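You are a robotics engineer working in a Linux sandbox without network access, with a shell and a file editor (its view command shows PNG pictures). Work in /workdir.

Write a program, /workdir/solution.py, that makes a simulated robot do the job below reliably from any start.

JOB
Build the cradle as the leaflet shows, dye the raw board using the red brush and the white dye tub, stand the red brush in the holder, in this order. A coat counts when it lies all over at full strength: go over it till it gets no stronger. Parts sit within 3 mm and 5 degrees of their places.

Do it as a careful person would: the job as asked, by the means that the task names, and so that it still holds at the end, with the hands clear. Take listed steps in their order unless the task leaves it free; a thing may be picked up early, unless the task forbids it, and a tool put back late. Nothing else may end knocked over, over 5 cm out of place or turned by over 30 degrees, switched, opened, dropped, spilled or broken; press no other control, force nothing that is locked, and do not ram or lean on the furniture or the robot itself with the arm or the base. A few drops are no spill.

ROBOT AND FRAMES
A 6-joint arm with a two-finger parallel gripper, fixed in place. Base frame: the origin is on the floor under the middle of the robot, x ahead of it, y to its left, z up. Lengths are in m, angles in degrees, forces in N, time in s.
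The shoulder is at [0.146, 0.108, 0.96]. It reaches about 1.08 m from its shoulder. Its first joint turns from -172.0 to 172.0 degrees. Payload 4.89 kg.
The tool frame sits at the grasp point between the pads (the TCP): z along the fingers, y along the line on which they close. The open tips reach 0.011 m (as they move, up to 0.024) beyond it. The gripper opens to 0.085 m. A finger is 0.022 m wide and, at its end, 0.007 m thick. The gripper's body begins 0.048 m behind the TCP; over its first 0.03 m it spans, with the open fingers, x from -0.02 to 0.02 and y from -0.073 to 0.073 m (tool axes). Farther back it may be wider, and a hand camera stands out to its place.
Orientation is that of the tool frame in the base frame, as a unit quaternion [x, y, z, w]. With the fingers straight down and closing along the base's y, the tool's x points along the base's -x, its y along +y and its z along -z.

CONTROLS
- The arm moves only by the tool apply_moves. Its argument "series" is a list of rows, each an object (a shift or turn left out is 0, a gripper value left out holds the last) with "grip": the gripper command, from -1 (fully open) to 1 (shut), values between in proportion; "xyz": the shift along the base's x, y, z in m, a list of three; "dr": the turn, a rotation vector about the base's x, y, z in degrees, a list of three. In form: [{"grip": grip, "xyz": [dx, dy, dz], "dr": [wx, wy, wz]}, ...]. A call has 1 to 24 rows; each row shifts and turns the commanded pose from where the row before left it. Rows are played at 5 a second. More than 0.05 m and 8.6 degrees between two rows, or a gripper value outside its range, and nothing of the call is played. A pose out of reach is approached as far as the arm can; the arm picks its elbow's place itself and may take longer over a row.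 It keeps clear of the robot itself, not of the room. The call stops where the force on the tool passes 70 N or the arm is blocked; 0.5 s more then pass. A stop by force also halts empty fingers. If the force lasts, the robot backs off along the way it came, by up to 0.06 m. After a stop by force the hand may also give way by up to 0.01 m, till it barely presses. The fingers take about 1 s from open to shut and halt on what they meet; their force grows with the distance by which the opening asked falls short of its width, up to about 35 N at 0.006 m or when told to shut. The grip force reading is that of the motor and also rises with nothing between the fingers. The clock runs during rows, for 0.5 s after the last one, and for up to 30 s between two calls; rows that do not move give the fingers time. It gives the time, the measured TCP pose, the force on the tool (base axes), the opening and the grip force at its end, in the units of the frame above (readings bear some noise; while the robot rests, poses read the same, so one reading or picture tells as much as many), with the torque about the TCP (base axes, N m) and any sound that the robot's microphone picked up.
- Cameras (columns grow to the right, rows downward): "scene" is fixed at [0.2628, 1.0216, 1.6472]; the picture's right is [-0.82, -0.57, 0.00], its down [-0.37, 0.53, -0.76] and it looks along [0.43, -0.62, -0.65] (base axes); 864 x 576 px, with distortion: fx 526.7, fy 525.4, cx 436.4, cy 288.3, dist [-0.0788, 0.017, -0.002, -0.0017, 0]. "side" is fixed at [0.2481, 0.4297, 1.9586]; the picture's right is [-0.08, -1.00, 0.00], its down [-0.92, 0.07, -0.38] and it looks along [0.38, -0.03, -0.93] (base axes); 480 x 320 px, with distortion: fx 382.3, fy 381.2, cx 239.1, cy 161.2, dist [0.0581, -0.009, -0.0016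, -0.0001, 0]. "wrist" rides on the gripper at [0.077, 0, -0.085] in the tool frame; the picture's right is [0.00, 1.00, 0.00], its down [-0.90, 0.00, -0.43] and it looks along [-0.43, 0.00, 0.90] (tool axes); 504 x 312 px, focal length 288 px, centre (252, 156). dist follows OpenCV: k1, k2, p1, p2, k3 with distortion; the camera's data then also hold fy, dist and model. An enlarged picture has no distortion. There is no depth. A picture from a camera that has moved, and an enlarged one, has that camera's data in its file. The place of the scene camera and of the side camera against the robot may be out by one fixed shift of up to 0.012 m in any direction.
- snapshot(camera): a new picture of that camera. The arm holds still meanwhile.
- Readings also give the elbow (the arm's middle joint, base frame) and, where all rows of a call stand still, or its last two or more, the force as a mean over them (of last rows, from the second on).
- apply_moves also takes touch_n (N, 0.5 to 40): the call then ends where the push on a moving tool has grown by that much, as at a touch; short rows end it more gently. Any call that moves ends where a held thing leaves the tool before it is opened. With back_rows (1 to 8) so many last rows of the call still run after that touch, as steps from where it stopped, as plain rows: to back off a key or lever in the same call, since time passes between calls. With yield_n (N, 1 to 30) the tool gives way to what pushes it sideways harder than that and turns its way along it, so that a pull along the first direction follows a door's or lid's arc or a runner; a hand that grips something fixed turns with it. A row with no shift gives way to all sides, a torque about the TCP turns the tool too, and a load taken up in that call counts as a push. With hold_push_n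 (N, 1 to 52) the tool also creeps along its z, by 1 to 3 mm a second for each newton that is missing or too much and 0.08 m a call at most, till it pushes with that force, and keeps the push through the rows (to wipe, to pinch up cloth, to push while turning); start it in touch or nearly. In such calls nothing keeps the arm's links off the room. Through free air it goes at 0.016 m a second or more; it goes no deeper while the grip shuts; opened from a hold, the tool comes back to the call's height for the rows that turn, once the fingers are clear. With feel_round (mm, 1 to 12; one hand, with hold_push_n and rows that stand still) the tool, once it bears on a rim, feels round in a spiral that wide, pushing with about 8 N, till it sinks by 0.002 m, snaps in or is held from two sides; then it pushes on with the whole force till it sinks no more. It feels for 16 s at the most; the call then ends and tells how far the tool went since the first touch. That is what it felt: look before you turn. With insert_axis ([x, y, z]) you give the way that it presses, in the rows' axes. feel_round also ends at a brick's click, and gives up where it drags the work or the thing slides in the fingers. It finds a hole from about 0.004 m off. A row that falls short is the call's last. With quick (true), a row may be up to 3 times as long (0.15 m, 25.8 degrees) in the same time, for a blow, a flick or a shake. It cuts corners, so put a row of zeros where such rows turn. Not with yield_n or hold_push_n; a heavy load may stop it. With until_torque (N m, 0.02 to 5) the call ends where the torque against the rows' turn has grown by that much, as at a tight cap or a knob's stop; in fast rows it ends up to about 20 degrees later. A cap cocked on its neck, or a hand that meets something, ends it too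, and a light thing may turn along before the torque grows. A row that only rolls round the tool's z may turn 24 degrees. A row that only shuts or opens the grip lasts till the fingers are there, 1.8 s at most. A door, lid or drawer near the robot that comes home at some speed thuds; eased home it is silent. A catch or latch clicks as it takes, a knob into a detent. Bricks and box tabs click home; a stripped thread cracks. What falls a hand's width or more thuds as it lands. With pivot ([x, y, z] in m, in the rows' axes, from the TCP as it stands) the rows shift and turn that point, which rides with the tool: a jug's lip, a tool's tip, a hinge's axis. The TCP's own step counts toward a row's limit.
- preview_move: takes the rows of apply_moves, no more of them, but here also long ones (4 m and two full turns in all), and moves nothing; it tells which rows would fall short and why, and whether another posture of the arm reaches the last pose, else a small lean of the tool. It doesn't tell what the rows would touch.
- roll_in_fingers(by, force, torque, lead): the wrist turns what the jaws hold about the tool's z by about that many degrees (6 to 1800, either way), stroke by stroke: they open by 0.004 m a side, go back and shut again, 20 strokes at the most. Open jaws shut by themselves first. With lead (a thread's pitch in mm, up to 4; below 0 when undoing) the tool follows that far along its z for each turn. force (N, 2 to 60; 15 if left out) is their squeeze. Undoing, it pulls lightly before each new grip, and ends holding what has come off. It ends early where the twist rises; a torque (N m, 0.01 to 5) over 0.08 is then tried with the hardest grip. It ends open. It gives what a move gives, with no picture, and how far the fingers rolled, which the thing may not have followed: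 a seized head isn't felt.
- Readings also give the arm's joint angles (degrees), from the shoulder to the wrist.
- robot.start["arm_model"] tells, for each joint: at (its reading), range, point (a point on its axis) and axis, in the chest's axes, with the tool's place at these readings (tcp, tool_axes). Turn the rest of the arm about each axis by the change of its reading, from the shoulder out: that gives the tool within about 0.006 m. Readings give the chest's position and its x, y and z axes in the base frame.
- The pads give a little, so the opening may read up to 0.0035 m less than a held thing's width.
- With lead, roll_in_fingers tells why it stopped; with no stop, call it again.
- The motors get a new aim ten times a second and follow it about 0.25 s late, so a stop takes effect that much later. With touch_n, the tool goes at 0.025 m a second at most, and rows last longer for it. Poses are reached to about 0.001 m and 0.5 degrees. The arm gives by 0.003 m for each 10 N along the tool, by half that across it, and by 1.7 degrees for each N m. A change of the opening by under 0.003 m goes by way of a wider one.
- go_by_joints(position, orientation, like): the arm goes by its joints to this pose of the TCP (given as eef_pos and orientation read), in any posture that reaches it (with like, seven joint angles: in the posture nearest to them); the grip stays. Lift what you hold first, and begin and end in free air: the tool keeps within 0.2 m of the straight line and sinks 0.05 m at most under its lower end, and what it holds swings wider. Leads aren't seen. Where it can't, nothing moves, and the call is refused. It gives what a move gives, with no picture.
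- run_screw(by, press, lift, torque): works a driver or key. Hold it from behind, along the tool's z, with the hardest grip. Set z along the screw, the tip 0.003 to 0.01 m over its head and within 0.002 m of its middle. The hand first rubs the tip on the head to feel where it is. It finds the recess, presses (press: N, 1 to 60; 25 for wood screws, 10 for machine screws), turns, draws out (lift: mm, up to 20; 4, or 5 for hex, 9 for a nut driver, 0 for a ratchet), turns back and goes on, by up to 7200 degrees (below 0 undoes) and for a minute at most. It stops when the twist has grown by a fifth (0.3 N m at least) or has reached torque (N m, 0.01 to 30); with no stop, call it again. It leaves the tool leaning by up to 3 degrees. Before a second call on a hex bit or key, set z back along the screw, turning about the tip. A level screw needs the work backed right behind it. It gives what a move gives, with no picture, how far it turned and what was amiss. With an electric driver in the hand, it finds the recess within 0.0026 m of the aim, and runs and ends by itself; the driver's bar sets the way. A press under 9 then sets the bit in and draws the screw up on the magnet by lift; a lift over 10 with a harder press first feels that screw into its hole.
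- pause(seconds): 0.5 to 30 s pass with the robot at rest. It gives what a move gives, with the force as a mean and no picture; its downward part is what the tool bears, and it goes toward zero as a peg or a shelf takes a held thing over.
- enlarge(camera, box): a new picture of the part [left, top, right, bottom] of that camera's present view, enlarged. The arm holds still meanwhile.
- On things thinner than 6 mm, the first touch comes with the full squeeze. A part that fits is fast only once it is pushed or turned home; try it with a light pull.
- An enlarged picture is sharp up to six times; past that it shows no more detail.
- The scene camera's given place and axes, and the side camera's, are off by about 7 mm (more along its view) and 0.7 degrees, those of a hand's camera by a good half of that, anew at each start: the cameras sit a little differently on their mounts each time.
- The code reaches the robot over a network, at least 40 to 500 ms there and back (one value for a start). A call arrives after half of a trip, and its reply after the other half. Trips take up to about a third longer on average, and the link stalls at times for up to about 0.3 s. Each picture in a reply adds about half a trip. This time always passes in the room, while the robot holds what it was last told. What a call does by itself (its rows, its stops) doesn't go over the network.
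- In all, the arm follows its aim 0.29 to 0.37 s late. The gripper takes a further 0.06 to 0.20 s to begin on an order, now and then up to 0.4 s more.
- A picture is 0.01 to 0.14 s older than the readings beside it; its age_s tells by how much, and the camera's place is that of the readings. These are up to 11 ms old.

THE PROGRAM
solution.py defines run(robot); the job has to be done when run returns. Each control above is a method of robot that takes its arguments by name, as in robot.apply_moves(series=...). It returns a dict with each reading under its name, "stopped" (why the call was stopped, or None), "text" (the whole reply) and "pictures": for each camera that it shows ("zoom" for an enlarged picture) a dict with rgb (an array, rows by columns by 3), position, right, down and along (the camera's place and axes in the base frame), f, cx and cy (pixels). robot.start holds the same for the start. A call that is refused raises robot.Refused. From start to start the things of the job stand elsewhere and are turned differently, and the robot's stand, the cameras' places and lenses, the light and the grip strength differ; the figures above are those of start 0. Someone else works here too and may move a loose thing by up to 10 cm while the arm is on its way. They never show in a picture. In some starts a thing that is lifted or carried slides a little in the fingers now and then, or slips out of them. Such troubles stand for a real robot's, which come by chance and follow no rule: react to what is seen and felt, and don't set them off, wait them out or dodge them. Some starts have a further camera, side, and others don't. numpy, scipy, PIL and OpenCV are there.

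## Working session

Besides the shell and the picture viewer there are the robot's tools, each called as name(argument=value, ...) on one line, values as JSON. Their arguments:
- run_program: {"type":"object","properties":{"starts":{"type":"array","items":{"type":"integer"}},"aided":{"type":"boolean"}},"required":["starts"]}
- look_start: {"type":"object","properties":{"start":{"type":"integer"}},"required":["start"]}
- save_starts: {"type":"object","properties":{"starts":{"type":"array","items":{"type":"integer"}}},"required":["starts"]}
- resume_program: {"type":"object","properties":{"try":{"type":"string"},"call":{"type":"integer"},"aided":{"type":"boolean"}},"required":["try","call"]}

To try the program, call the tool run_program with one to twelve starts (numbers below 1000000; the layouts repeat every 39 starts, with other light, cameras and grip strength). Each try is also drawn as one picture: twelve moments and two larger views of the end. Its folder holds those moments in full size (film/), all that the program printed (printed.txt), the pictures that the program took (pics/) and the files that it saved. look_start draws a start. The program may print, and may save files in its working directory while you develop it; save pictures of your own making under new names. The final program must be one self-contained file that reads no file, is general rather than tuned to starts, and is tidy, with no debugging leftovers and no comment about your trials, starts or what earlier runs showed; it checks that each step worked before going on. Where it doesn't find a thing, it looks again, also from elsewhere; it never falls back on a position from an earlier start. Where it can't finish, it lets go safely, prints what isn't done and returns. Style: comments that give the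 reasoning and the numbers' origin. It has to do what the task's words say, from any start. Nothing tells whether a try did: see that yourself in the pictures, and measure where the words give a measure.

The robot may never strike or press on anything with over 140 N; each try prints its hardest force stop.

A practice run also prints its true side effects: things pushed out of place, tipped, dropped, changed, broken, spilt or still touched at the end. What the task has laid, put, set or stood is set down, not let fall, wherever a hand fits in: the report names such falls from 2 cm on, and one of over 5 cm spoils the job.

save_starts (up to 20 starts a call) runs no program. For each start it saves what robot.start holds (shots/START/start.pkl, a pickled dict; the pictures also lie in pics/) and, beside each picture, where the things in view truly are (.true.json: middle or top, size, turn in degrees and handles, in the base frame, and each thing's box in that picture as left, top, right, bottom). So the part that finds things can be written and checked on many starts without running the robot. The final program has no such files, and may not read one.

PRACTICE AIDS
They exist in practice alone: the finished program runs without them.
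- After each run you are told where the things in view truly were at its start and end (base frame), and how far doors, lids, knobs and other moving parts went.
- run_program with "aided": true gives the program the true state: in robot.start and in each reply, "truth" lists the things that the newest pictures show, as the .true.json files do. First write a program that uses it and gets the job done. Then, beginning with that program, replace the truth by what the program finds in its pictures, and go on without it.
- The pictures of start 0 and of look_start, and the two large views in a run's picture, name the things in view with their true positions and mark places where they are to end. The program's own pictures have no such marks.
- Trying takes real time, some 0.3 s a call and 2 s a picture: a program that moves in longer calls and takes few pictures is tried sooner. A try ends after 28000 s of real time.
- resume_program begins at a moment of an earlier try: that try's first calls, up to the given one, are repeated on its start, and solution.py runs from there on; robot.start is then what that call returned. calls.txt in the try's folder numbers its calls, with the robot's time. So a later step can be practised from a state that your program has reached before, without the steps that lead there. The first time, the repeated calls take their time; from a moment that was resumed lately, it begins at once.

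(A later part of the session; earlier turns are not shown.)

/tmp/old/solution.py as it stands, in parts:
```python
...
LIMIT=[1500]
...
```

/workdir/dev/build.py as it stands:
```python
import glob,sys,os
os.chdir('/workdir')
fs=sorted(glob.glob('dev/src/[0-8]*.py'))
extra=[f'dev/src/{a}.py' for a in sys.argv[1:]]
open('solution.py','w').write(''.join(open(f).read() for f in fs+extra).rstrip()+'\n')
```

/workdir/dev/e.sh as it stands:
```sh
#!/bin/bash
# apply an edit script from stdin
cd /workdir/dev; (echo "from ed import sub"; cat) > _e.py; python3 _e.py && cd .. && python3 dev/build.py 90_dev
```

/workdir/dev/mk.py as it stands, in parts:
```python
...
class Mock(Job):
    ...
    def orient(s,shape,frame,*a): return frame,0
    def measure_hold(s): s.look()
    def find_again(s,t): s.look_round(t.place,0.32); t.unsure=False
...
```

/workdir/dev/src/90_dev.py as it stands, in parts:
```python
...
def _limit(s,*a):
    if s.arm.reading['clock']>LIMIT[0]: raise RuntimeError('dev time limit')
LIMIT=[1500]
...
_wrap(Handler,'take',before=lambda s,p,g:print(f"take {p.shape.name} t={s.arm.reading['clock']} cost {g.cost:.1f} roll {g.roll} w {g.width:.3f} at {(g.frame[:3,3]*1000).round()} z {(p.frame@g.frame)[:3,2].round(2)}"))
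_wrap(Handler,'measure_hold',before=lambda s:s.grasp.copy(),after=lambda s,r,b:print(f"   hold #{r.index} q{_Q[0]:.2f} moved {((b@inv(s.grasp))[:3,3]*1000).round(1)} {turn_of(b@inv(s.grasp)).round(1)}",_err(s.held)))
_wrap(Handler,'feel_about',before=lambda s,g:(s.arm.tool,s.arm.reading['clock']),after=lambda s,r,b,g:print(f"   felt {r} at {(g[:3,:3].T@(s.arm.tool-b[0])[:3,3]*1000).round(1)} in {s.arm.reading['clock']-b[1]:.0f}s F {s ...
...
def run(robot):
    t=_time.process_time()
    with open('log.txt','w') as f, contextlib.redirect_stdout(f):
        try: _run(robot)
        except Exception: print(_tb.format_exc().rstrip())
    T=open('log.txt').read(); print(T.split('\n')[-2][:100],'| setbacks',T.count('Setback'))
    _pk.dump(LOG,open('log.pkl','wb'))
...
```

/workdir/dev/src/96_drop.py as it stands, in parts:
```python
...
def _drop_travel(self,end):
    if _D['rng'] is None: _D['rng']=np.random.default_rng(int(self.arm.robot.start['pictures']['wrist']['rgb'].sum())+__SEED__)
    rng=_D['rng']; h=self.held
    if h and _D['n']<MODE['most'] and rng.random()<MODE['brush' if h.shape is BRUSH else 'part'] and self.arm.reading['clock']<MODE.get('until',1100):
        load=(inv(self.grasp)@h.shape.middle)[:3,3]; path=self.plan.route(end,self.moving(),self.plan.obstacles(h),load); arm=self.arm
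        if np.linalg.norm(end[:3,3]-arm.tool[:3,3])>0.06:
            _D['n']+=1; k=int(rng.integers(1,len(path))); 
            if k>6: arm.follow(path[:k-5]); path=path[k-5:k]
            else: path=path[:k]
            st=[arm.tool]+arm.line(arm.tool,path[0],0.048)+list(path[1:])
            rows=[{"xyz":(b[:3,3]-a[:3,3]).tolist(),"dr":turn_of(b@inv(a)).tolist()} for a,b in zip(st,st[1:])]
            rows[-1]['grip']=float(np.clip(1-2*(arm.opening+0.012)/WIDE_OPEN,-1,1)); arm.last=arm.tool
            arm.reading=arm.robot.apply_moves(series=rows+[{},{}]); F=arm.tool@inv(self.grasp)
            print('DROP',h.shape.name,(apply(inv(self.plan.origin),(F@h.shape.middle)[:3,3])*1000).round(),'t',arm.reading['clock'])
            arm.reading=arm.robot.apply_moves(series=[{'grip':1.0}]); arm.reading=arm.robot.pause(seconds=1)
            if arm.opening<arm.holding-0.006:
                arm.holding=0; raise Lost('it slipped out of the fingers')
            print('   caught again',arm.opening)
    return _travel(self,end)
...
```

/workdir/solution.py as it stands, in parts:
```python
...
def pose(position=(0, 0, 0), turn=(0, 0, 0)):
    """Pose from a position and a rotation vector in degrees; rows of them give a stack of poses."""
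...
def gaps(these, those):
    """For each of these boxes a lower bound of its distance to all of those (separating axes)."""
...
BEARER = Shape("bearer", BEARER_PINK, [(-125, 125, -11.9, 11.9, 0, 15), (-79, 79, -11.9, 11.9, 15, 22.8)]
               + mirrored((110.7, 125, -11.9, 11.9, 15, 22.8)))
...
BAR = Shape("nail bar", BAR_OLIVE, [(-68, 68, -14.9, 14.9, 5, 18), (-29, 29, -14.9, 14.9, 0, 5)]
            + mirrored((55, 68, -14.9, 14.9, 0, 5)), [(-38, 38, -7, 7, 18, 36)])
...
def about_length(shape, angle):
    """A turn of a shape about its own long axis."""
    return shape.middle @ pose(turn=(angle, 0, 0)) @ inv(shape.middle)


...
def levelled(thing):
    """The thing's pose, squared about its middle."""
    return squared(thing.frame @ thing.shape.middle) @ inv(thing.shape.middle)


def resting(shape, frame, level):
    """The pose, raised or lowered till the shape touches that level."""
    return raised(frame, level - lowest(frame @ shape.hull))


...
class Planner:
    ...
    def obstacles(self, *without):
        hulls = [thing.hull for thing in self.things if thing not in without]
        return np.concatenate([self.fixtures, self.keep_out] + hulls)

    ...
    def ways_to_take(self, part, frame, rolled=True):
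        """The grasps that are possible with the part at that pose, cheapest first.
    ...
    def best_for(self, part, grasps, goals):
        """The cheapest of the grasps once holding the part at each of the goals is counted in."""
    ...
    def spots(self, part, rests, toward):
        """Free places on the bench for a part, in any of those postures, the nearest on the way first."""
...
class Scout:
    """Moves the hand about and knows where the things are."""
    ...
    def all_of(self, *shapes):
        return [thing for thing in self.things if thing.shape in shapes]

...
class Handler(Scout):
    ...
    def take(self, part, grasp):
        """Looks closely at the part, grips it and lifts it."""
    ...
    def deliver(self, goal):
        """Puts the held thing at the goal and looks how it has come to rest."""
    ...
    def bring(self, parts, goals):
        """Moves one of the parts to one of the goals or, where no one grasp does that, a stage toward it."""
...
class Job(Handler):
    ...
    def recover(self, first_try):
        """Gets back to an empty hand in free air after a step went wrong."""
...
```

```bash
cd /workdir && dev/e.sh <<'EOF'
sub('40','''        for length, mover, heading in itertools.product((0.02''','''        ways = len(self.ways_to_take(part, part.frame, rolled=False))  # none of them will do
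        for length, mover, heading in itertools.product((0.02''')
sub('40','''            helps = self.ways_to_take(part, part.frame if still_leans else levelled(part), rolled=False)
''','''            helps = len(self.ways_to_take(part, part.frame if still_leans else levelled(part), rolled=False)) > 2 * ways
''')
EOF
awk 'length>120' dev/src/[0-8]*
cat > dev/src/96_flip.py <<'EOF'
# test: parts are first laid on a wrong face, to practise turning them
LIMIT[0]=2600
_survey0=Scout.survey
def _flip(self,part,k):
    shape,P=part.shape,self.plan; goal=resting(shape,part.frame@about_length(shape,90*k),P.bench)
    if gaps(goal@shape.hull,P.obstacles(part)[1:]).min()<0.004: return
    W=P.ways_to_take(part,part.frame)
    for spot in itertools.islice(P.spots(part,[pose(turn=(0,90,0)),pose(turn=(0,-90,0))],part.place),200):
        g=P.best_for(part,W,[spot])
        if g.cost<8 and P.best_for(part,P.ways_to_take(part,spot,False),[goal]).cost<7:
            print('DROP flip',shape.name,k); self.take(part,g); self.deliver(spot); self.bring([part],[goal]); part.unsure=True; return True
def _survey(self):
    _survey0(self); rng=np.random.default_rng(int(self.arm.robot.start['pictures']['wrist']['rgb'].sum())+__SEED__)
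    for shape in (BEARER,BAR):
        for _ in range(3):
            try:
                if _flip(self,self.all_of(shape)[rng.integers(2)],int(rng.integers(1,4))): break
            except Trouble as t: print('Setback: (flip)',t); self.recover(True); break
Job.survey=_survey
Job.dye=lambda s:setattr(s,'coated',True)
EOF
python3 dev/build.py 90_dev 96_flip; sed -i 's/__SEED__/1/' solution.py; python3 -c "import solution"
```

```text
(no output)
```

run_program(starts=[211,4,7,19,23,5,10,13,0,20,18,6], aided=true)

```text
start 211: the program ran to its end; ended at 70 s after 28 calls; force stops 0; side effects: np bearer1 is still touched; picture: runs/044_start211/film.png
truly, at the start (base frame, m): notched bearer middle [0.742, 0.391, 0.812], turned -94.0 degrees; short nail bar middle [0.742, -0.204, 0.818], turned 157.0 degrees; notched bearer middle [0.81, 0.455, 0.812], turned 83.0 degrees; short nail bar middle [0.852, -0.126, 0.818], turned -18.0 degrees; raw board middle [0.763, 0.123, 0.808], turned -109.0 degrees; red brush middle [0.928, -0.215, 0.886], turned -90.0 degrees; white dye tub middle [0.864, -0.338, 0.828], turned 52.0 degrees; holder top [0.928, -0.215, 0.804], turned -90.0 degrees
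truly, at the end (base frame, m): notched bearer middle [0.742, 0.391, 0.812], turned -94.0 degrees; short nail bar middle [0.742, -0.204, 0.818], turned 157.0 degrees; notched bearer middle [0.81, 0.455, 0.833], turned 83.0 degrees; short nail bar middle [0.852, -0.126, 0.818], turned -18.0 degrees; raw board middle [0.763, 0.123, 0.808], turned -109.0 degrees; red brush middle [0.928, -0.215, 0.886], turned -90.0 degrees; white dye tub middle [0.864, -0.338, 0.828], turned 52.0 degrees; holder top [0.928, -0.215, 0.804], turned -90.0 degrees; nail cradle leaflet middle [0.931, 0.45, 0.947], turned -90.0 degrees; paper-wrapped board middle [1.202, 0.312, 0.815], turned -90.0 degrees
TypeError: <lambda>() got an unexpected keyword argument 'slide' | setbacks 0

start 4: the program ran to its end; ended at 74 s after 31 calls; force stops 0; side effects: np bearer0 is still touched; picture: runs/044_start4/film.png
truly, at the start (base frame, m): notched bearer middle [0.761, 0.546, 0.812], turned -93.0 degrees; short nail bar middle [0.78, -0.042, 0.818], turned -54.0 degrees; notched bearer middle [0.827, 0.491, 0.812], turned -90.0 degrees; short nail bar middle [0.897, -0.022, 0.818], turned -169.0 degrees; raw board middle [0.78, 0.221, 0.808], turned -80.0 degrees; red brush middle [0.928, -0.115, 0.886], turned -90.0 degrees; white dye tub middle [0.902, -0.235, 0.828], turned -78.0 degrees; holder top [0.928, -0.115, 0.804], turned -90.0 degrees
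truly, at the end (base frame, m): notched bearer middle [0.763, 0.546, 0.835], turned -93.0 degrees; short nail bar middle [0.78, -0.042, 0.818], turned -54.0 degrees; notched bearer middle [0.827, 0.491, 0.812], turned -90.0 degrees; short nail bar middle [0.897, -0.022, 0.818], turned -169.0 degrees; raw board middle [0.78, 0.221, 0.808], turned -80.0 degrees; red brush middle [0.928, -0.115, 0.886], turned -90.0 degrees; white dye tub middle [0.902, -0.235, 0.828], turned -78.0 degrees; holder top [0.928, -0.115, 0.804], turned -90.0 degrees; nail cradle leaflet middle [0.931, 0.55, 0.947], turned -90.0 degrees
TypeError: <lambda>() got an unexpected keyword argument 'slide' | setbacks 0

start 7: the program ran to its end; ended at 78 s after 33 calls; force stops 0; side effects: np bearer0 is still touched; picture: runs/044_start7/film.png
truly, at the start (base frame, m): notched bearer middle [0.736, 0.455, 0.812], turned -92.0 degrees; short nail bar middle [0.749, -0.088, 0.818], turned 4.0 degrees; notched bearer middle [0.813, 0.525, 0.812], turned -90.0 degrees; short nail bar middle [0.826, -0.123, 0.818], turned 157.0 degrees; raw board middle [0.77, 0.171, 0.808], turned -86.0 degrees; red brush middle [0.928, -0.115, 0.886], turned -90.0 degrees; white dye tub middle [0.945, -0.025, 0.828], turned -80.0 degrees; holder top [0.928, -0.115, 0.804], turned -90.0 degrees
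truly, at the end (base frame, m): notched bearer middle [0.736, 0.455, 0.833], turned -92.0 degrees; short nail bar middle [0.749, -0.088, 0.818], turned 4.0 degrees; notched bearer middle [0.813, 0.525, 0.812], turned -90.0 degrees; short nail bar middle [0.826, -0.123, 0.818], turned 157.0 degrees; raw board middle [0.77, 0.171, 0.808], turned -86.0 degrees; red brush middle [0.928, -0.115, 0.886], turned -90.0 degrees; white dye tub middle [0.945, -0.025, 0.828], turned -80.0 degrees; holder top [0.928, -0.115, 0.804], turned -90.0 degrees; nail cradle leaflet middle [0.931, 0.55, 0.947], turned -90.0 degrees
TypeError: <lambda>() got an unexpected keyword argument 'slide' | setbacks 0

start 19: the program ran to its end; ended at 66 s after 28 calls; force stops 0; side effects: np bearer0 is still touched; picture: runs/044_start19/film.png
truly, at the start (base frame, m): notched bearer middle [0.749, 0.517, 0.812], turned -85.0 degrees; short nail bar middle [0.756, -0.009, 0.818], turned -31.0 degrees; notched bearer middle [0.813, 0.526, 0.812], turned -93.0 degrees; short nail bar middle [0.842, -0.016, 0.818], turned -3.0 degrees; raw board middle [0.764, 0.248, 0.808], turned -87.0 degrees; red brush middle [0.928, -0.065, 0.886], turned -90.0 degrees; white dye tub middle [0.942, 0.038, 0.828], turned -6.0 degrees; holder top [0.928, -0.065, 0.804], turned -90.0 degrees
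truly, at the end (base frame, m): notched bearer middle [0.749, 0.516, 0.835], turned -85.0 degrees; short nail bar middle [0.756, -0.009, 0.818], turned -31.0 degrees; notched bearer middle [0.813, 0.526, 0.812], turned -93.0 degrees; short nail bar middle [0.842, -0.016, 0.818], turned -3.0 degrees; raw board middle [0.764, 0.248, 0.808], turned -87.0 degrees; red brush middle [0.928, -0.065, 0.886], turned -90.0 degrees; white dye tub middle [0.942, 0.038, 0.828], turned -6.0 degrees; nail cradle leaflet middle [0.92, 0.602, 0.947], turned -90.0 degrees
TypeError: <lambda>() got an unexpected keyword argument 'slide' | setbacks 0

start 23: the program ran to its end; ended at 64 s after 29 calls; force stops 0; side effects: np bearer0 is still touched; picture: runs/044_start23/film.png
truly, at the start (base frame, m): notched bearer middle [0.759, 0.541, 0.812], turned -92.0 degrees; short nail bar middle [0.753, -0.007, 0.818], turned 20.0 degrees; notched bearer middle [0.821, 0.57, 0.812], turned 84.0 degrees; short nail bar middle [0.887, -0.121, 0.818], turned -88.0 degrees; raw board middle [0.759, 0.282, 0.808], turned -74.0 degrees; red brush middle [0.928, -0.015, 0.886], turned -90.0 degrees; white dye tub middle [0.871, 0.08, 0.828], turned -112.0 degrees; holder top [0.928, -0.015, 0.804], turned -90.0 degrees
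truly, at the end (base frame, m): notched bearer middle [0.757, 0.542, 0.833], turned -92.0 degrees; short nail bar middle [0.753, -0.007, 0.818], turned 20.0 degrees; notched bearer middle [0.821, 0.57, 0.812], turned 84.0 degrees; short nail bar middle [0.887, -0.121, 0.818], turned -88.0 degrees; raw board middle [0.759, 0.282, 0.808], turned -74.0 degrees; red brush middle [0.928, -0.015, 0.886], turned -90.0 degrees; white dye tub middle [0.871, 0.08, 0.828], turned -112.0 degrees; holder top [0.928, -0.015, 0.804], turned -90.0 degrees; nail cradle leaflet middle [0.927, 0.65, 0.947], turned -89.0 degrees; paper-wrapped board middle [1.202, 0.512, 0.815], turned -90.0 degrees
TypeError: <lambda>() got an unexpected keyword argument 'slide' | setbacks 0

start 5: the program ran to its end; ended at 80 s after 30 calls; force stops 0; side effects: np bearer1 is still touched; picture: runs/044_start5/film.png
truly, at the start (base frame, m): notched bearer middle [0.699, 0.462, 0.812], turned -95.0 degrees; short nail bar middle [0.731, -0.079, 0.818], turned 178.0 degrees; notched bearer middle [0.759, 0.496, 0.812], turned 94.0 degrees; short nail bar middle [0.812, -0.266, 0.818], turned 70.0 degrees; raw board middle [0.723, 0.136, 0.808], turned -97.0 degrees; red brush middle [0.878, -0.165, 0.886], turned -90.0 degrees; white dye tub middle [0.866, -0.069, 0.828], turned 91.0 degrees; holder top [0.878, -0.165, 0.804], turned -90.0 degrees
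truly, at the end (base frame, m): notched bearer middle [0.699, 0.462, 0.812], turned -95.0 degrees; short nail bar middle [0.731, -0.079, 0.818], turned 178.0 degrees; notched bearer middle [0.76, 0.497, 0.835], turned 94.0 degrees; short nail bar middle [0.812, -0.266, 0.818], turned 70.0 degrees; raw board middle [0.723, 0.136, 0.808], turned -97.0 degrees; red brush middle [0.878, -0.165, 0.886], turned -90.0 degrees; white dye tub middle [0.866, -0.069, 0.828], turned 91.0 degrees; holder top [0.878, -0.165, 0.804], turned -90.0 degrees; nail cradle leaflet middle [0.866, 0.495, 0.947], turned -90.0 degrees; paper-wrapped board middle [1.152, 0.362, 0.815], turned -90.0 degrees
TypeError: <lambda>() got an unexpected keyword argument 'slide' | setbacks 0

start 10: the program ran to its end; ended at 81 s after 37 calls; force stops 0; side effects: np bearer0 is still touched; picture: runs/044_start10/film.png
truly, at the start (base frame, m): notched bearer middle [0.693, 0.364, 0.812], turned -96.0 degrees; short nail bar middle [0.733, -0.15, 0.818], turned -5.0 degrees; notched bearer middle [0.756, 0.459, 0.812], turned -86.0 degrees; short nail bar middle [0.794, -0.286, 0.818], turned 177.0 degrees; raw board middle [0.729, 0.104, 0.808], turned -91.0 degrees; red brush middle [0.878, -0.165, 0.886], turned -90.0 degrees; white dye tub middle [0.881, -0.058, 0.828], turned -76.0 degrees; holder top [0.878, -0.165, 0.804], turned -90.0 degrees
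truly, at the end (base frame, m): notched bearer middle [0.692, 0.364, 0.834], turned -96.0 degrees; short nail bar middle [0.733, -0.15, 0.818], turned -5.0 degrees; notched bearer middle [0.756, 0.459, 0.812], turned -86.0 degrees; short nail bar middle [0.794, -0.286, 0.818], turned 177.0 degrees; raw board middle [0.729, 0.104, 0.808], turned -91.0 degrees; red brush middle [0.878, -0.165, 0.886], turned -90.0 degrees; white dye tub middle [0.881, -0.058, 0.828], turned -76.0 degrees; holder top [0.878, -0.165, 0.804], turned -90.0 degrees; nail cradle leaflet middle [0.867, 0.498, 0.947], turned -91.0 degrees
TypeError: <lambda>() got an unexpected keyword argument 'slide' | setbacks 0

start 13: the program ran to its end; ended at 78 s after 29 calls; force stops 0; side effects: np bearer0 is still touched; picture: runs/044_start13/film.png
truly, at the start (base frame, m): notched bearer middle [0.694, 0.437, 0.812], turned -90.0 degrees; short nail bar middle [0.738, -0.044, 0.818], turned 23.0 degrees; notched bearer middle [0.745, 0.465, 0.812], turned -88.0 degrees; short nail bar middle [0.852, -0.069, 0.818], turned -4.0 degrees; raw board middle [0.72, 0.169, 0.808], turned 80.0 degrees; red brush middle [0.878, -0.165, 0.886], turned -90.0 degrees; white dye tub middle [0.785, -0.279, 0.828], turned 81.0 degrees; holder top [0.878, -0.165, 0.804], turned -90.0 degrees
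truly, at the end (base frame, m): notched bearer middle [0.695, 0.438, 0.833], turned -90.0 degrees; short nail bar middle [0.738, -0.044, 0.818], turned 23.0 degrees; notched bearer middle [0.745, 0.465, 0.812], turned -88.0 degrees; short nail bar middle [0.852, -0.069, 0.818], turned -4.0 degrees; raw board middle [0.72, 0.169, 0.808], turned 80.0 degrees; red brush middle [0.878, -0.165, 0.886], turned -90.0 degrees; white dye tub middle [0.785, -0.279, 0.828], turned 81.0 degrees; holder top [0.878, -0.165, 0.804], turned -90.0 degrees; nail cradle leaflet middle [0.866, 0.504, 0.947], turned -93.0 degrees
TypeError: <lambda>() got an unexpected keyword argument 'slide' | setbacks 0

start 0: the program ran to its end; ended at 61 s after 33 calls; force stops 0; side effects: np bearer0 is still touched; picture: runs/044_start0/film.png
truly, at the start (base frame, m): notched bearer middle [0.573, 0.597, 0.812], turned 92.0 degrees; short nail bar middle [0.613, 0.009, 0.818], turned 0.0 degrees; notched bearer middle [0.67, 0.578, 0.812], turned -86.0 degrees; short nail bar middle [0.667, 0.042, 0.818], turned 1.0 degrees; raw board middle [0.615, 0.274, 0.808], turned -95.0 degrees; red brush middle [0.778, -0.015, 0.886], turned -90.0 degrees; white dye tub middle [0.777, 0.097, 0.828], turned -91.0 degrees; holder top [0.778, -0.015, 0.804], turned -90.0 degrees
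truly, at the end (base frame, m): notched bearer middle [0.574, 0.597, 0.834], turned 92.0 degrees; short nail bar middle [0.613, 0.009, 0.818], turned 0.0 degrees; notched bearer middle [0.67, 0.578, 0.812], turned -86.0 degrees; short nail bar middle [0.667, 0.042, 0.818], turned 1.0 degrees; raw board middle [0.615, 0.274, 0.808], turned -95.0 degrees; red brush middle [0.778, -0.015, 0.886], turned -90.0 degrees; white dye tub middle [0.777, 0.097, 0.828], turned -91.0 degrees; holder top [0.778, -0.015, 0.804], turned -90.0 degrees; nail cradle leaflet middle [0.781, 0.65, 0.947], turned -90.0 degrees
TypeError: <lambda>() got an unexpected keyword argument 'slide' | setbacks 0

start 20: the program ran to its end; ended at 62 s after 29 calls; force stops 0; side effects: np bearer0 is still touched; picture: runs/044_start20/film.png
truly, at the start (base frame, m): notched bearer middle [0.648, 0.43, 0.812], turned -98.0 degrees; short nail bar middle [0.643, -0.059, 0.818], turned -1.0 degrees; notched bearer middle [0.723, 0.483, 0.812], turned -87.0 degrees; short nail bar middle [0.738, -0.038, 0.818], turned 32.0 degrees; raw board middle [0.667, 0.171, 0.808], turned -88.0 degrees; red brush middle [0.828, -0.115, 0.886], turned -90.0 degrees; white dye tub middle [0.855, -0.009, 0.828], turned 91.0 degrees; holder top [0.828, -0.115, 0.804], turned -90.0 degrees
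truly, at the end (base frame, m): notched bearer middle [0.647, 0.431, 0.835], turned -98.0 degrees; short nail bar middle [0.643, -0.059, 0.818], turned -1.0 degrees; notched bearer middle [0.723, 0.483, 0.812], turned -87.0 degrees; short nail bar middle [0.738, -0.038, 0.818], turned 32.0 degrees; raw board middle [0.667, 0.171, 0.808], turned -88.0 degrees; red brush middle [0.828, -0.115, 0.886], turned -90.0 degrees; white dye tub middle [0.855, -0.009, 0.828], turned 91.0 degrees; nail cradle leaflet middle [0.831, 0.55, 0.947], turned -90.0 degrees
TypeError: <lambda>() got an unexpected keyword argument 'slide' | setbacks 0

start 18: the program ran to its end; ended at 70 s after 33 calls; force stops 0; side effects: np bearer0 is still touched; picture: runs/044_start18/film.png
truly, at the start (base frame, m): notched bearer middle [0.692, 0.367, 0.812], turned -91.0 degrees; short nail bar middle [0.692, -0.196, 0.818], turned 2.0 degrees; notched bearer middle [0.738, 0.39, 0.812], turned -88.0 degrees; short nail bar middle [0.878, -0.325, 0.818], turned -137.0 degrees; raw board middle [0.728, 0.072, 0.808], turned 85.0 degrees; red brush middle [0.878, -0.215, 0.886], turned -90.0 degrees; white dye tub middle [0.817, -0.118, 0.828], turned -64.0 degrees; holder top [0.878, -0.215, 0.804], turned -90.0 degrees
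truly, at the end (base frame, m): notched bearer middle [0.692, 0.367, 0.835], turned -91.0 degrees; short nail bar middle [0.692, -0.196, 0.818], turned 2.0 degrees; notched bearer middle [0.738, 0.39, 0.812], turned -88.0 degrees; short nail bar middle [0.878, -0.325, 0.818], turned -137.0 degrees; raw board middle [0.728, 0.072, 0.808], turned 85.0 degrees; red brush middle [0.878, -0.215, 0.886], turned -90.0 degrees; white dye tub middle [0.817, -0.118, 0.828], turned -64.0 degrees; nail cradle leaflet middle [0.881, 0.45, 0.947], turned -90.0 degrees
TypeError: <lambda>() got an unexpected keyword argument 'slide' | setbacks 0

start 6: the program ran to its end; ended at 77 s after 33 calls; force stops 0; side effects: np strip1 is still touched; picture: runs/044_start6/film.png
truly, at the start (base frame, m): notched bearer middle [0.602, 0.459, 0.812], turned -88.0 degrees; short nail bar middle [0.766, -0.074, 0.818], turned -7.0 degrees; notched bearer middle [0.657, 0.448, 0.812], turned -91.0 degrees; short nail bar middle [0.627, -0.128, 0.818], turned 78.0 degrees; raw board middle [0.612, 0.165, 0.808], turned 84.0 degrees; red brush middle [0.778, -0.165, 0.886], turned -90.0 degrees; white dye tub middle [0.789, -0.271, 0.828], turned 77.0 degrees; holder top [0.778, -0.165, 0.804], turned -90.0 degrees
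truly, at the end (base frame, m): notched bearer middle [0.602, 0.459, 0.812], turned -88.0 degrees; short nail bar middle [0.766, -0.074, 0.818], turned -7.0 degrees; notched bearer middle [0.657, 0.448, 0.812], turned -91.0 degrees; short nail bar middle [0.627, -0.13, 0.84], turned 78.0 degrees; raw board middle [0.612, 0.165, 0.808], turned 84.0 degrees; red brush middle [0.778, -0.165, 0.886], turned -90.0 degrees; white dye tub middle [0.789, -0.271, 0.828], turned 77.0 degrees; holder top [0.778, -0.165, 0.804], turned -90.0 degrees; dyed maple slat middle [0.91, -0.245, 0.828], turned -90.0 degrees
TypeError: <lambda>() got an unexpected keyword argument 'slide' | setbacks 0
```

```bash
cd /workdir && sed -i "s/_wrap(Handler,'measure_hold',before=lambda s:s.grasp.copy(),after=lambda s,r,b:/_wrap(Handler,'measure_hold',before=lambda s,**k:s.grasp.copy(),after=lambda s,r,b,**k:/; s/raise RuntimeError('dev time limit')/raise KeyboardInterrupt('dev time limit')/; s/except Exception: print(_tb/except BaseException: print(_tb/" dev/src/90_dev.py; sed -i 's/def measure_hold(s): s.look()/def measure_hold(s,**k): s.look()/' dev/mk.py
cat >> dev/src/90_dev.py <<'EOF'
_work=Job.work
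def _dev_work(s):
    try: return _work(s)
    except Trouble: raise
    except Exception: print(_tb.format_exc()); raise
Job.work=_dev_work
EOF
dev/e.sh <<'EOF'
sub('80','''    except (Trouble, robot.Refused) as trouble:
        undone = [f"stopped early: {trouble}"]''','''    except Exception as error:  # whatever has happened, the hand still has to let go and get clear
        undone = [f"stopped early: {error}"]''')
EOF
cat dev/mm.sh; python3 dev/build.py 90_dev 96_flip; sed -i 's/__SEED__/1/' solution.py; python3 -c "import solution"
```

```text
#!/bin/bash
cd /workdir; export OMP_NUM_THREADS=1
timeout 560 python3 -W ignore dev/mk.py $1 0 1 2 3 4 5 6 7 8 9 10 11 > dev/o1.txt 2>&1 &
timeout 560 python3 -W ignore dev/mk.py $1 12 13 14 15 16 17 18 19 20 21 22 23 24 > dev/o2.txt 2>&1; wait; cat dev/o1.txt dev/o2.txt | sed 's/earer //g; s/l bar //g; s/board //; s/brush //; s/ r0//g'
```

run_program(starts=[211,4,19,23,5,10,0,6], aided=true)

```text
start 211: the program ran to its end; ended at 1102 s after 624 calls; force stops 0; side effects: none; picture: runs/045_start211/film.png
truly, at the start (base frame, m): notched bearer middle [0.742, 0.391, 0.812], turned -94.0 degrees; short nail bar middle [0.742, -0.204, 0.818], turned 157.0 degrees; notched bearer middle [0.81, 0.455, 0.812], turned 83.0 degrees; short nail bar middle [0.852, -0.126, 0.818], turned -18.0 degrees; raw board middle [0.763, 0.123, 0.808], turned -109.0 degrees; red brush middle [0.928, -0.215, 0.886], turned -90.0 degrees; white dye tub middle [0.864, -0.338, 0.828], turned 52.0 degrees; holder top [0.928, -0.215, 0.804], turned -90.0 degrees
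truly, at the end (base frame, m): notched bearer middle [0.863, 0.09, 0.821], turned -90.0 degrees; short nail bar middle [0.906, -0.005, 0.838], turned -90.0 degrees; notched bearer middle [0.947, 0.09, 0.821], turned 90.0 degrees; short nail bar middle [0.906, 0.186, 0.838], turned -90.0 degrees; raw board middle [0.904, 0.09, 0.864], turned -90.0 degrees; red brush middle [0.928, -0.215, 0.886], turned -90.0 degrees; white dye tub middle [0.864, -0.338, 0.828], turned 52.0 degrees; holder top [0.928, -0.215, 0.804], turned -90.0 degrees
Done: cradle built, board dyed, brush in its holder. | setbacks 10

start 4: the program ran to its end; ended at 783 s after 412 calls; force stops 0; side effects: none; picture: runs/045_start4/film.png
truly, at the start (base frame, m): notched bearer middle [0.761, 0.546, 0.812], turned -93.0 degrees; short nail bar middle [0.78, -0.042, 0.818], turned -54.0 degrees; notched bearer middle [0.827, 0.491, 0.812], turned -90.0 degrees; short nail bar middle [0.897, -0.022, 0.818], turned -169.0 degrees; raw board middle [0.78, 0.221, 0.808], turned -80.0 degrees; red brush middle [0.928, -0.115, 0.886], turned -90.0 degrees; white dye tub middle [0.902, -0.235, 0.828], turned -78.0 degrees; holder top [0.928, -0.115, 0.804], turned -90.0 degrees
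truly, at the end (base frame, m): notched bearer middle [0.863, 0.19, 0.821], turned 90.0 degrees; short nail bar middle [0.905, 0.285, 0.838], turned -90.0 degrees; notched bearer middle [0.947, 0.189, 0.821], turned -90.0 degrees; short nail bar middle [0.906, 0.094, 0.838], turned -90.0 degrees; raw board middle [0.905, 0.19, 0.864], turned -90.0 degrees; red brush middle [0.928, -0.115, 0.886], turned -90.0 degrees; white dye tub middle [0.902, -0.235, 0.828], turned -78.0 degrees; holder top [0.928, -0.115, 0.804], turned -90.0 degrees
Done: cradle built, board dyed, brush in its holder. | setbacks 2

start 19: the program ran to its end; ended at 840 s after 447 calls; force stops 0; side effects: none; picture: runs/045_start19/film.png
truly, at the start (base frame, m): notched bearer middle [0.749, 0.517, 0.812], turned -85.0 degrees; short nail bar middle [0.756, -0.009, 0.818], turned -31.0 degrees; notched bearer middle [0.813, 0.526, 0.812], turned -93.0 degrees; short nail bar middle [0.842, -0.016, 0.818], turned -3.0 degrees; raw board middle [0.764, 0.248, 0.808], turned -87.0 degrees; red brush middle [0.928, -0.065, 0.886], turned -90.0 degrees; white dye tub middle [0.942, 0.038, 0.828], turned -6.0 degrees; holder top [0.928, -0.065, 0.804], turned -90.0 degrees
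truly, at the end (base frame, m): notched bearer middle [0.947, 0.24, 0.821], turned -90.0 degrees; short nail bar middle [0.905, 0.335, 0.838], turned -90.0 degrees; notched bearer middle [0.863, 0.24, 0.821], turned 90.0 degrees; short nail bar middle [0.904, 0.145, 0.838], turned -90.0 degrees; raw board middle [0.905, 0.24, 0.864], turned -90.0 degrees; red brush middle [0.928, -0.065, 0.886], turned -90.0 degrees; white dye tub middle [0.942, 0.038, 0.828], turned -6.0 degrees; holder top [0.928, -0.065, 0.804], turned -90.0 degrees
Done: cradle built, board dyed, brush in its holder. | setbacks 0

start 23: the program ran to its end; ended at 973 s after 480 calls; force stops 0; side effects: none; picture: runs/045_start23/film.png
truly, at the start (base frame, m): notched bearer middle [0.759, 0.541, 0.812], turned -92.0 degrees; short nail bar middle [0.753, -0.007, 0.818], turned 20.0 degrees; notched bearer middle [0.821, 0.57, 0.812], turned 84.0 degrees; short nail bar middle [0.887, -0.121, 0.818], turned -88.0 degrees; raw board middle [0.759, 0.282, 0.808], turned -74.0 degrees; red brush middle [0.928, -0.015, 0.886], turned -90.0 degrees; white dye tub middle [0.871, 0.08, 0.828], turned -112.0 degrees; holder top [0.928, -0.015, 0.804], turned -90.0 degrees
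truly, at the end (base frame, m): notched bearer middle [0.947, 0.289, 0.821], turned -90.0 degrees; short nail bar middle [0.906, 0.384, 0.838], turned -90.0 degrees; notched bearer middle [0.863, 0.289, 0.821], turned 90.0 degrees; short nail bar middle [0.906, 0.194, 0.838], turned -90.0 degrees; raw board middle [0.905, 0.29, 0.864], turned -90.0 degrees; red brush middle [0.928, -0.015, 0.886], turned -90.0 degrees; white dye tub middle [0.871, 0.08, 0.828], turned -112.0 degrees; holder top [0.928, -0.015, 0.804], turned -90.0 degrees
Done: cradle built, board dyed, brush in its holder. | setbacks 0

start 5: the program ran to its end; ended at 1063 s after 531 calls; force stops 0; side effects: none; picture: runs/045_start5/film.png
truly, at the start (base frame, m): notched bearer middle [0.699, 0.462, 0.812], turned -95.0 degrees; short nail bar middle [0.731, -0.079, 0.818], turned 178.0 degrees; notched bearer middle [0.759, 0.496, 0.812], turned 94.0 degrees; short nail bar middle [0.812, -0.266, 0.818], turned 70.0 degrees; raw board middle [0.723, 0.136, 0.808], turned -97.0 degrees; red brush middle [0.878, -0.165, 0.886], turned -90.0 degrees; white dye tub middle [0.866, -0.069, 0.828], turned 91.0 degrees; holder top [0.878, -0.165, 0.804], turned -90.0 degrees
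truly, at the end (base frame, m): notched bearer middle [0.897, 0.14, 0.821], turned -90.0 degrees; short nail bar middle [0.856, 0.045, 0.838], turned -90.0 degrees; notched bearer middle [0.813, 0.14, 0.821], turned 90.0 degrees; short nail bar middle [0.856, 0.235, 0.838], turned -90.0 degrees; raw board middle [0.856, 0.139, 0.864], turned -90.0 degrees; red brush middle [0.878, -0.165, 0.886], turned -90.0 degrees; white dye tub middle [0.866, -0.069, 0.828], turned 91.0 degrees; holder top [0.878, -0.165, 0.804], turned -90.0 degrees
Done: cradle built, board dyed, brush in its holder. | setbacks 1

start 10: the program ran to its end; ended at 1045 s after 537 calls; force stops 0; side effects: none; picture: runs/045_start10/film.png
truly, at the start (base frame, m): notched bearer middle [0.693, 0.364, 0.812], turned -96.0 degrees; short nail bar middle [0.733, -0.15, 0.818], turned -5.0 degrees; notched bearer middle [0.756, 0.459, 0.812], turned -86.0 degrees; short nail bar middle [0.794, -0.286, 0.818], turned 177.0 degrees; raw board middle [0.729, 0.104, 0.808], turned -91.0 degrees; red brush middle [0.878, -0.165, 0.886], turned -90.0 degrees; white dye tub middle [0.881, -0.058, 0.828], turned -76.0 degrees; holder top [0.878, -0.165, 0.804], turned -90.0 degrees
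truly, at the end (base frame, m): notched bearer middle [0.813, 0.14, 0.821], turned 90.0 degrees; short nail bar middle [0.855, 0.046, 0.838], turned -90.0 degrees; notched bearer middle [0.897, 0.14, 0.821], turned 90.0 degrees; short nail bar middle [0.856, 0.236, 0.838], turned -90.0 degrees; raw board middle [0.854, 0.14, 0.864], turned -90.0 degrees; red brush middle [0.878, -0.165, 0.886], turned -90.0 degrees; white dye tub middle [0.881, -0.058, 0.828], turned -76.0 degrees; holder top [0.878, -0.165, 0.804], turned -90.0 degrees
Done: cradle built, board dyed, brush in its holder. | setbacks 5

start 0: the program ran to its end; ended at 821 s after 477 calls; force stops 0; side effects: none; picture: runs/045_start0/film.png
truly, at the start (base frame, m): notched bearer middle [0.573, 0.597, 0.812], turned 92.0 degrees; short nail bar middle [0.613, 0.009, 0.818], turned 0.0 degrees; notched bearer middle [0.67, 0.578, 0.812], turned -86.0 degrees; short nail bar middle [0.667, 0.042, 0.818], turned 1.0 degrees; raw board middle [0.615, 0.274, 0.808], turned -95.0 degrees; red brush middle [0.778, -0.015, 0.886], turned -90.0 degrees; white dye tub middle [0.777, 0.097, 0.828], turned -91.0 degrees; holder top [0.778, -0.015, 0.804], turned -90.0 degrees
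truly, at the end (base frame, m): notched bearer middle [0.713, 0.29, 0.821], turned -90.0 degrees; short nail bar middle [0.756, 0.384, 0.838], turned -90.0 degrees; notched bearer middle [0.797, 0.29, 0.821], turned -90.0 degrees; short nail bar middle [0.755, 0.195, 0.838], turned -90.0 degrees; raw board middle [0.755, 0.29, 0.864], turned -90.0 degrees; red brush middle [0.778, -0.015, 0.886], turned -90.0 degrees; white dye tub middle [0.777, 0.097, 0.828], turned -91.0 degrees; holder top [0.778, -0.015, 0.804], turned -90.0 degrees
Done: cradle built, board dyed, brush in its holder. | setbacks 0

start 6: the program ran to its end; ended at 1058 s after 546 calls; force stops 0; side effects: none; picture: runs/045_start6/film.png
truly, at the start (base frame, m): notched bearer middle [0.602, 0.459, 0.812], turned -88.0 degrees; short nail bar middle [0.766, -0.074, 0.818], turned -7.0 degrees; notched bearer middle [0.657, 0.448, 0.812], turned -91.0 degrees; short nail bar middle [0.627, -0.128, 0.818], turned 78.0 degrees; raw board middle [0.612, 0.165, 0.808], turned 84.0 degrees; red brush middle [0.778, -0.165, 0.886], turned -90.0 degrees; white dye tub middle [0.789, -0.271, 0.828], turned 77.0 degrees; holder top [0.778, -0.165, 0.804], turned -90.0 degrees
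truly, at the end (base frame, m): notched bearer middle [0.713, 0.14, 0.821], turned -90.0 degrees; short nail bar middle [0.755, 0.045, 0.838], turned -90.0 degrees; notched bearer middle [0.797, 0.139, 0.821], turned -90.0 degrees; short nail bar middle [0.756, 0.234, 0.838], turned -90.0 degrees; raw board middle [0.755, 0.14, 0.864], turned 90.0 degrees; red brush middle [0.778, -0.165, 0.886], turned -90.0 degrees; white dye tub middle [0.789, -0.271, 0.828], turned 77.0 degrees; holder top [0.778, -0.165, 0.804], turned -90.0 degrees
Done: cradle built, board dyed, brush in its holder. | setbacks 2
```

```bash
cd /workdir; ls; ls dev/src; wc -l dev/src/*.py; cat dev/sm.sh; W=130 N=80 dev/sm.sh 045_start211
```

```text
dev
pics
runs
shots
solution.py
start0
10_geometry.py
20_shapes.py
30_arm.py
35_eye.py
40_plan.py
50_scout.py
60_hand.py
70_job.py
80_run.py
90_aided.py
90_dev.py
91_track.py
92_wander.py
93_brush.py
94_lane.py
95_offset.py
96_drop.py
96_flip.py
97_first.py
97_jam.py
98_shallow.py
98_slide.py
98_tub.py
99_state.py
   112 dev/src/10_geometry.py
   120 dev/src/20_shapes.py
   152 dev/src/30_arm.py
   265 dev/src/35_eye.py
   332 dev/src/40_plan.py
   295 dev/src/50_scout.py
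   228 dev/src/60_hand.py
   249 dev/src/70_job.py
    13 dev/src/80_run.py
   171 dev/src/90_aided.py
    69 dev/src/90_dev.py
    14 dev/src/91_track.py
     9 dev/src/92_wander.py
    29 dev/src/93_brush.py
     8 dev/src/94_lane.py
    13 dev/src/95_offset.py
    34 dev/src/96_drop.py
    20 dev/src/96_flip.py
    12 dev/src/97_first.py
    13 dev/src/97_jam.py
    30 dev/src/98_shallow.py
    31 dev/src/98_slide.py
    23 dev/src/98_tub.py
    13 dev/src/99_state.py
  2255 total
#!/bin/bash
# short story of runs
for r in "$@"; do echo "== $r"; grep -E "DROP|Setback|^take|found|leaflet|caught|felt|shove|Done|Not done|Error" runs/$r/log.txt | sed 's/  */ /g; s/nail bar/bar/g; s/Setback: /!/; s/ roll 0//; s/ w 0\.0[0-9]* / /; s/it slipped out of the fingers/slip/; s/ F \[.*//' | cut -c1-${W:-84} | uniq | head -${N:-60}; done
== 045_start211
 leaflet [359.1 35.5 0. ] -90.1 
DROP flip bearer 3
take bearer t=32.7 cost 1.2 at [-7. 0. 29.] z [-0.03 -0.5 -0.87]
take bearer t=98.7 cost 1.3 at [ -7. -17. 11.] z [ 0.87 -0.03 -0.5 ]
DROP flip bar 2
take bar t=181.4 cost 1.4 at [-7. 0. 29.] z [-0.19 -0.46 -0.87]
take bar t=243.9 cost 0.7 at [-2. -0. 5.] z [ 0.01 0.87 -0.5 ]
 found q0.78 [0.73 0.389 0.812] bearer err [ 0.8 -0.7 -0.1] yaw 0.2 tilt 90/90
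 found q0.86 [ 0.742 -0.204 0.836] bar err [0.1 0.2 0. ] yaw -0.4 tilt 180/180
take bearer t=338.5 cost 0.6 at [ 2. 0. 28.] z [ 0.02 0.17 -0.98]
!the bearer lies otherwise than was planned for
take bearer t=362.0 cost 4.0 roll 5 at [52. 0. 29.] z [ 0.04 0.34 -0.94]
!the bearer lies otherwise than was planned for
take bearer t=373.2 cost 2.6 roll 5 at [ 5. 0. 29.] z [ 0.04 0.34 -0.94]
take bearer t=430.7 cost 2.5 at [ 7. 17. 11.] z [-0.03 -0.5 -0.87]
take bearer t=511.9 cost 1.2 at [ 7. 0. 29.] z [-0.01 0.87 -0.5 ]
take bar t=586.1 cost 4.3 at [-21. 0. 28.] z [ 0.2 0.61 -0.77]
!slip
 found q0.90 [ 0.846 -0.131 0.8 ] bar err [ 0. -0.7 0. ] yaw 0.2
take bar t=636.7 cost 6.1 at [-21. 0. 28.] z [ 0.25 0.59 -0.77]
take bar t=693.9 cost 2.3 at [-2. -0. 5.] z [ 0.19 0.46 -0.87]
take bar t=756.3 cost 1.3 at [-7. 0. 29.] z [ 0. -0.87 -0.5 ]
!the arm fell short of its aim
!the arm was stopped: stopped in row 1: the arm was blocked (arm near the robot's body); the commanded pose is now the measured on
 found q0.82 [ 0.756 -0.209 0.868] bar err [1.1 0.2 0. ] yaw -89.6 tilt 90/90
take bar t=814.0 cost 2.3 at [ 7. 0. 29.] z [-0. -0.87 -0.5 ]
!the arm fell short of its aim
 found q0.83 [ 0.756 -0.209 0.868] bar err [1. 0.3 0. ] yaw -89.4 tilt 90/90
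take bar t=855.3 cost 2.7 at [-5. 0. 29.] z [ 0. -0.87 -0.5 ]
take bar t=926.2 cost 0.8 at [-0. 0. 26.] z [ 0. 0. -1.]
take board t=982.3 cost 0.6 at [-0. 0. 22.] z [ 0. 0. -1.]
!slip
 found q0.42 [0.796 0.104 0.802] board err [ 0.8 -0.9 2.4] yaw 0.3
take board t=1031.6 cost 2.1 at [-1. 0. 27.] z [ 0.02 -0.07 -1. ]
Done: cradle built, board dyed, brush in its holder.
```

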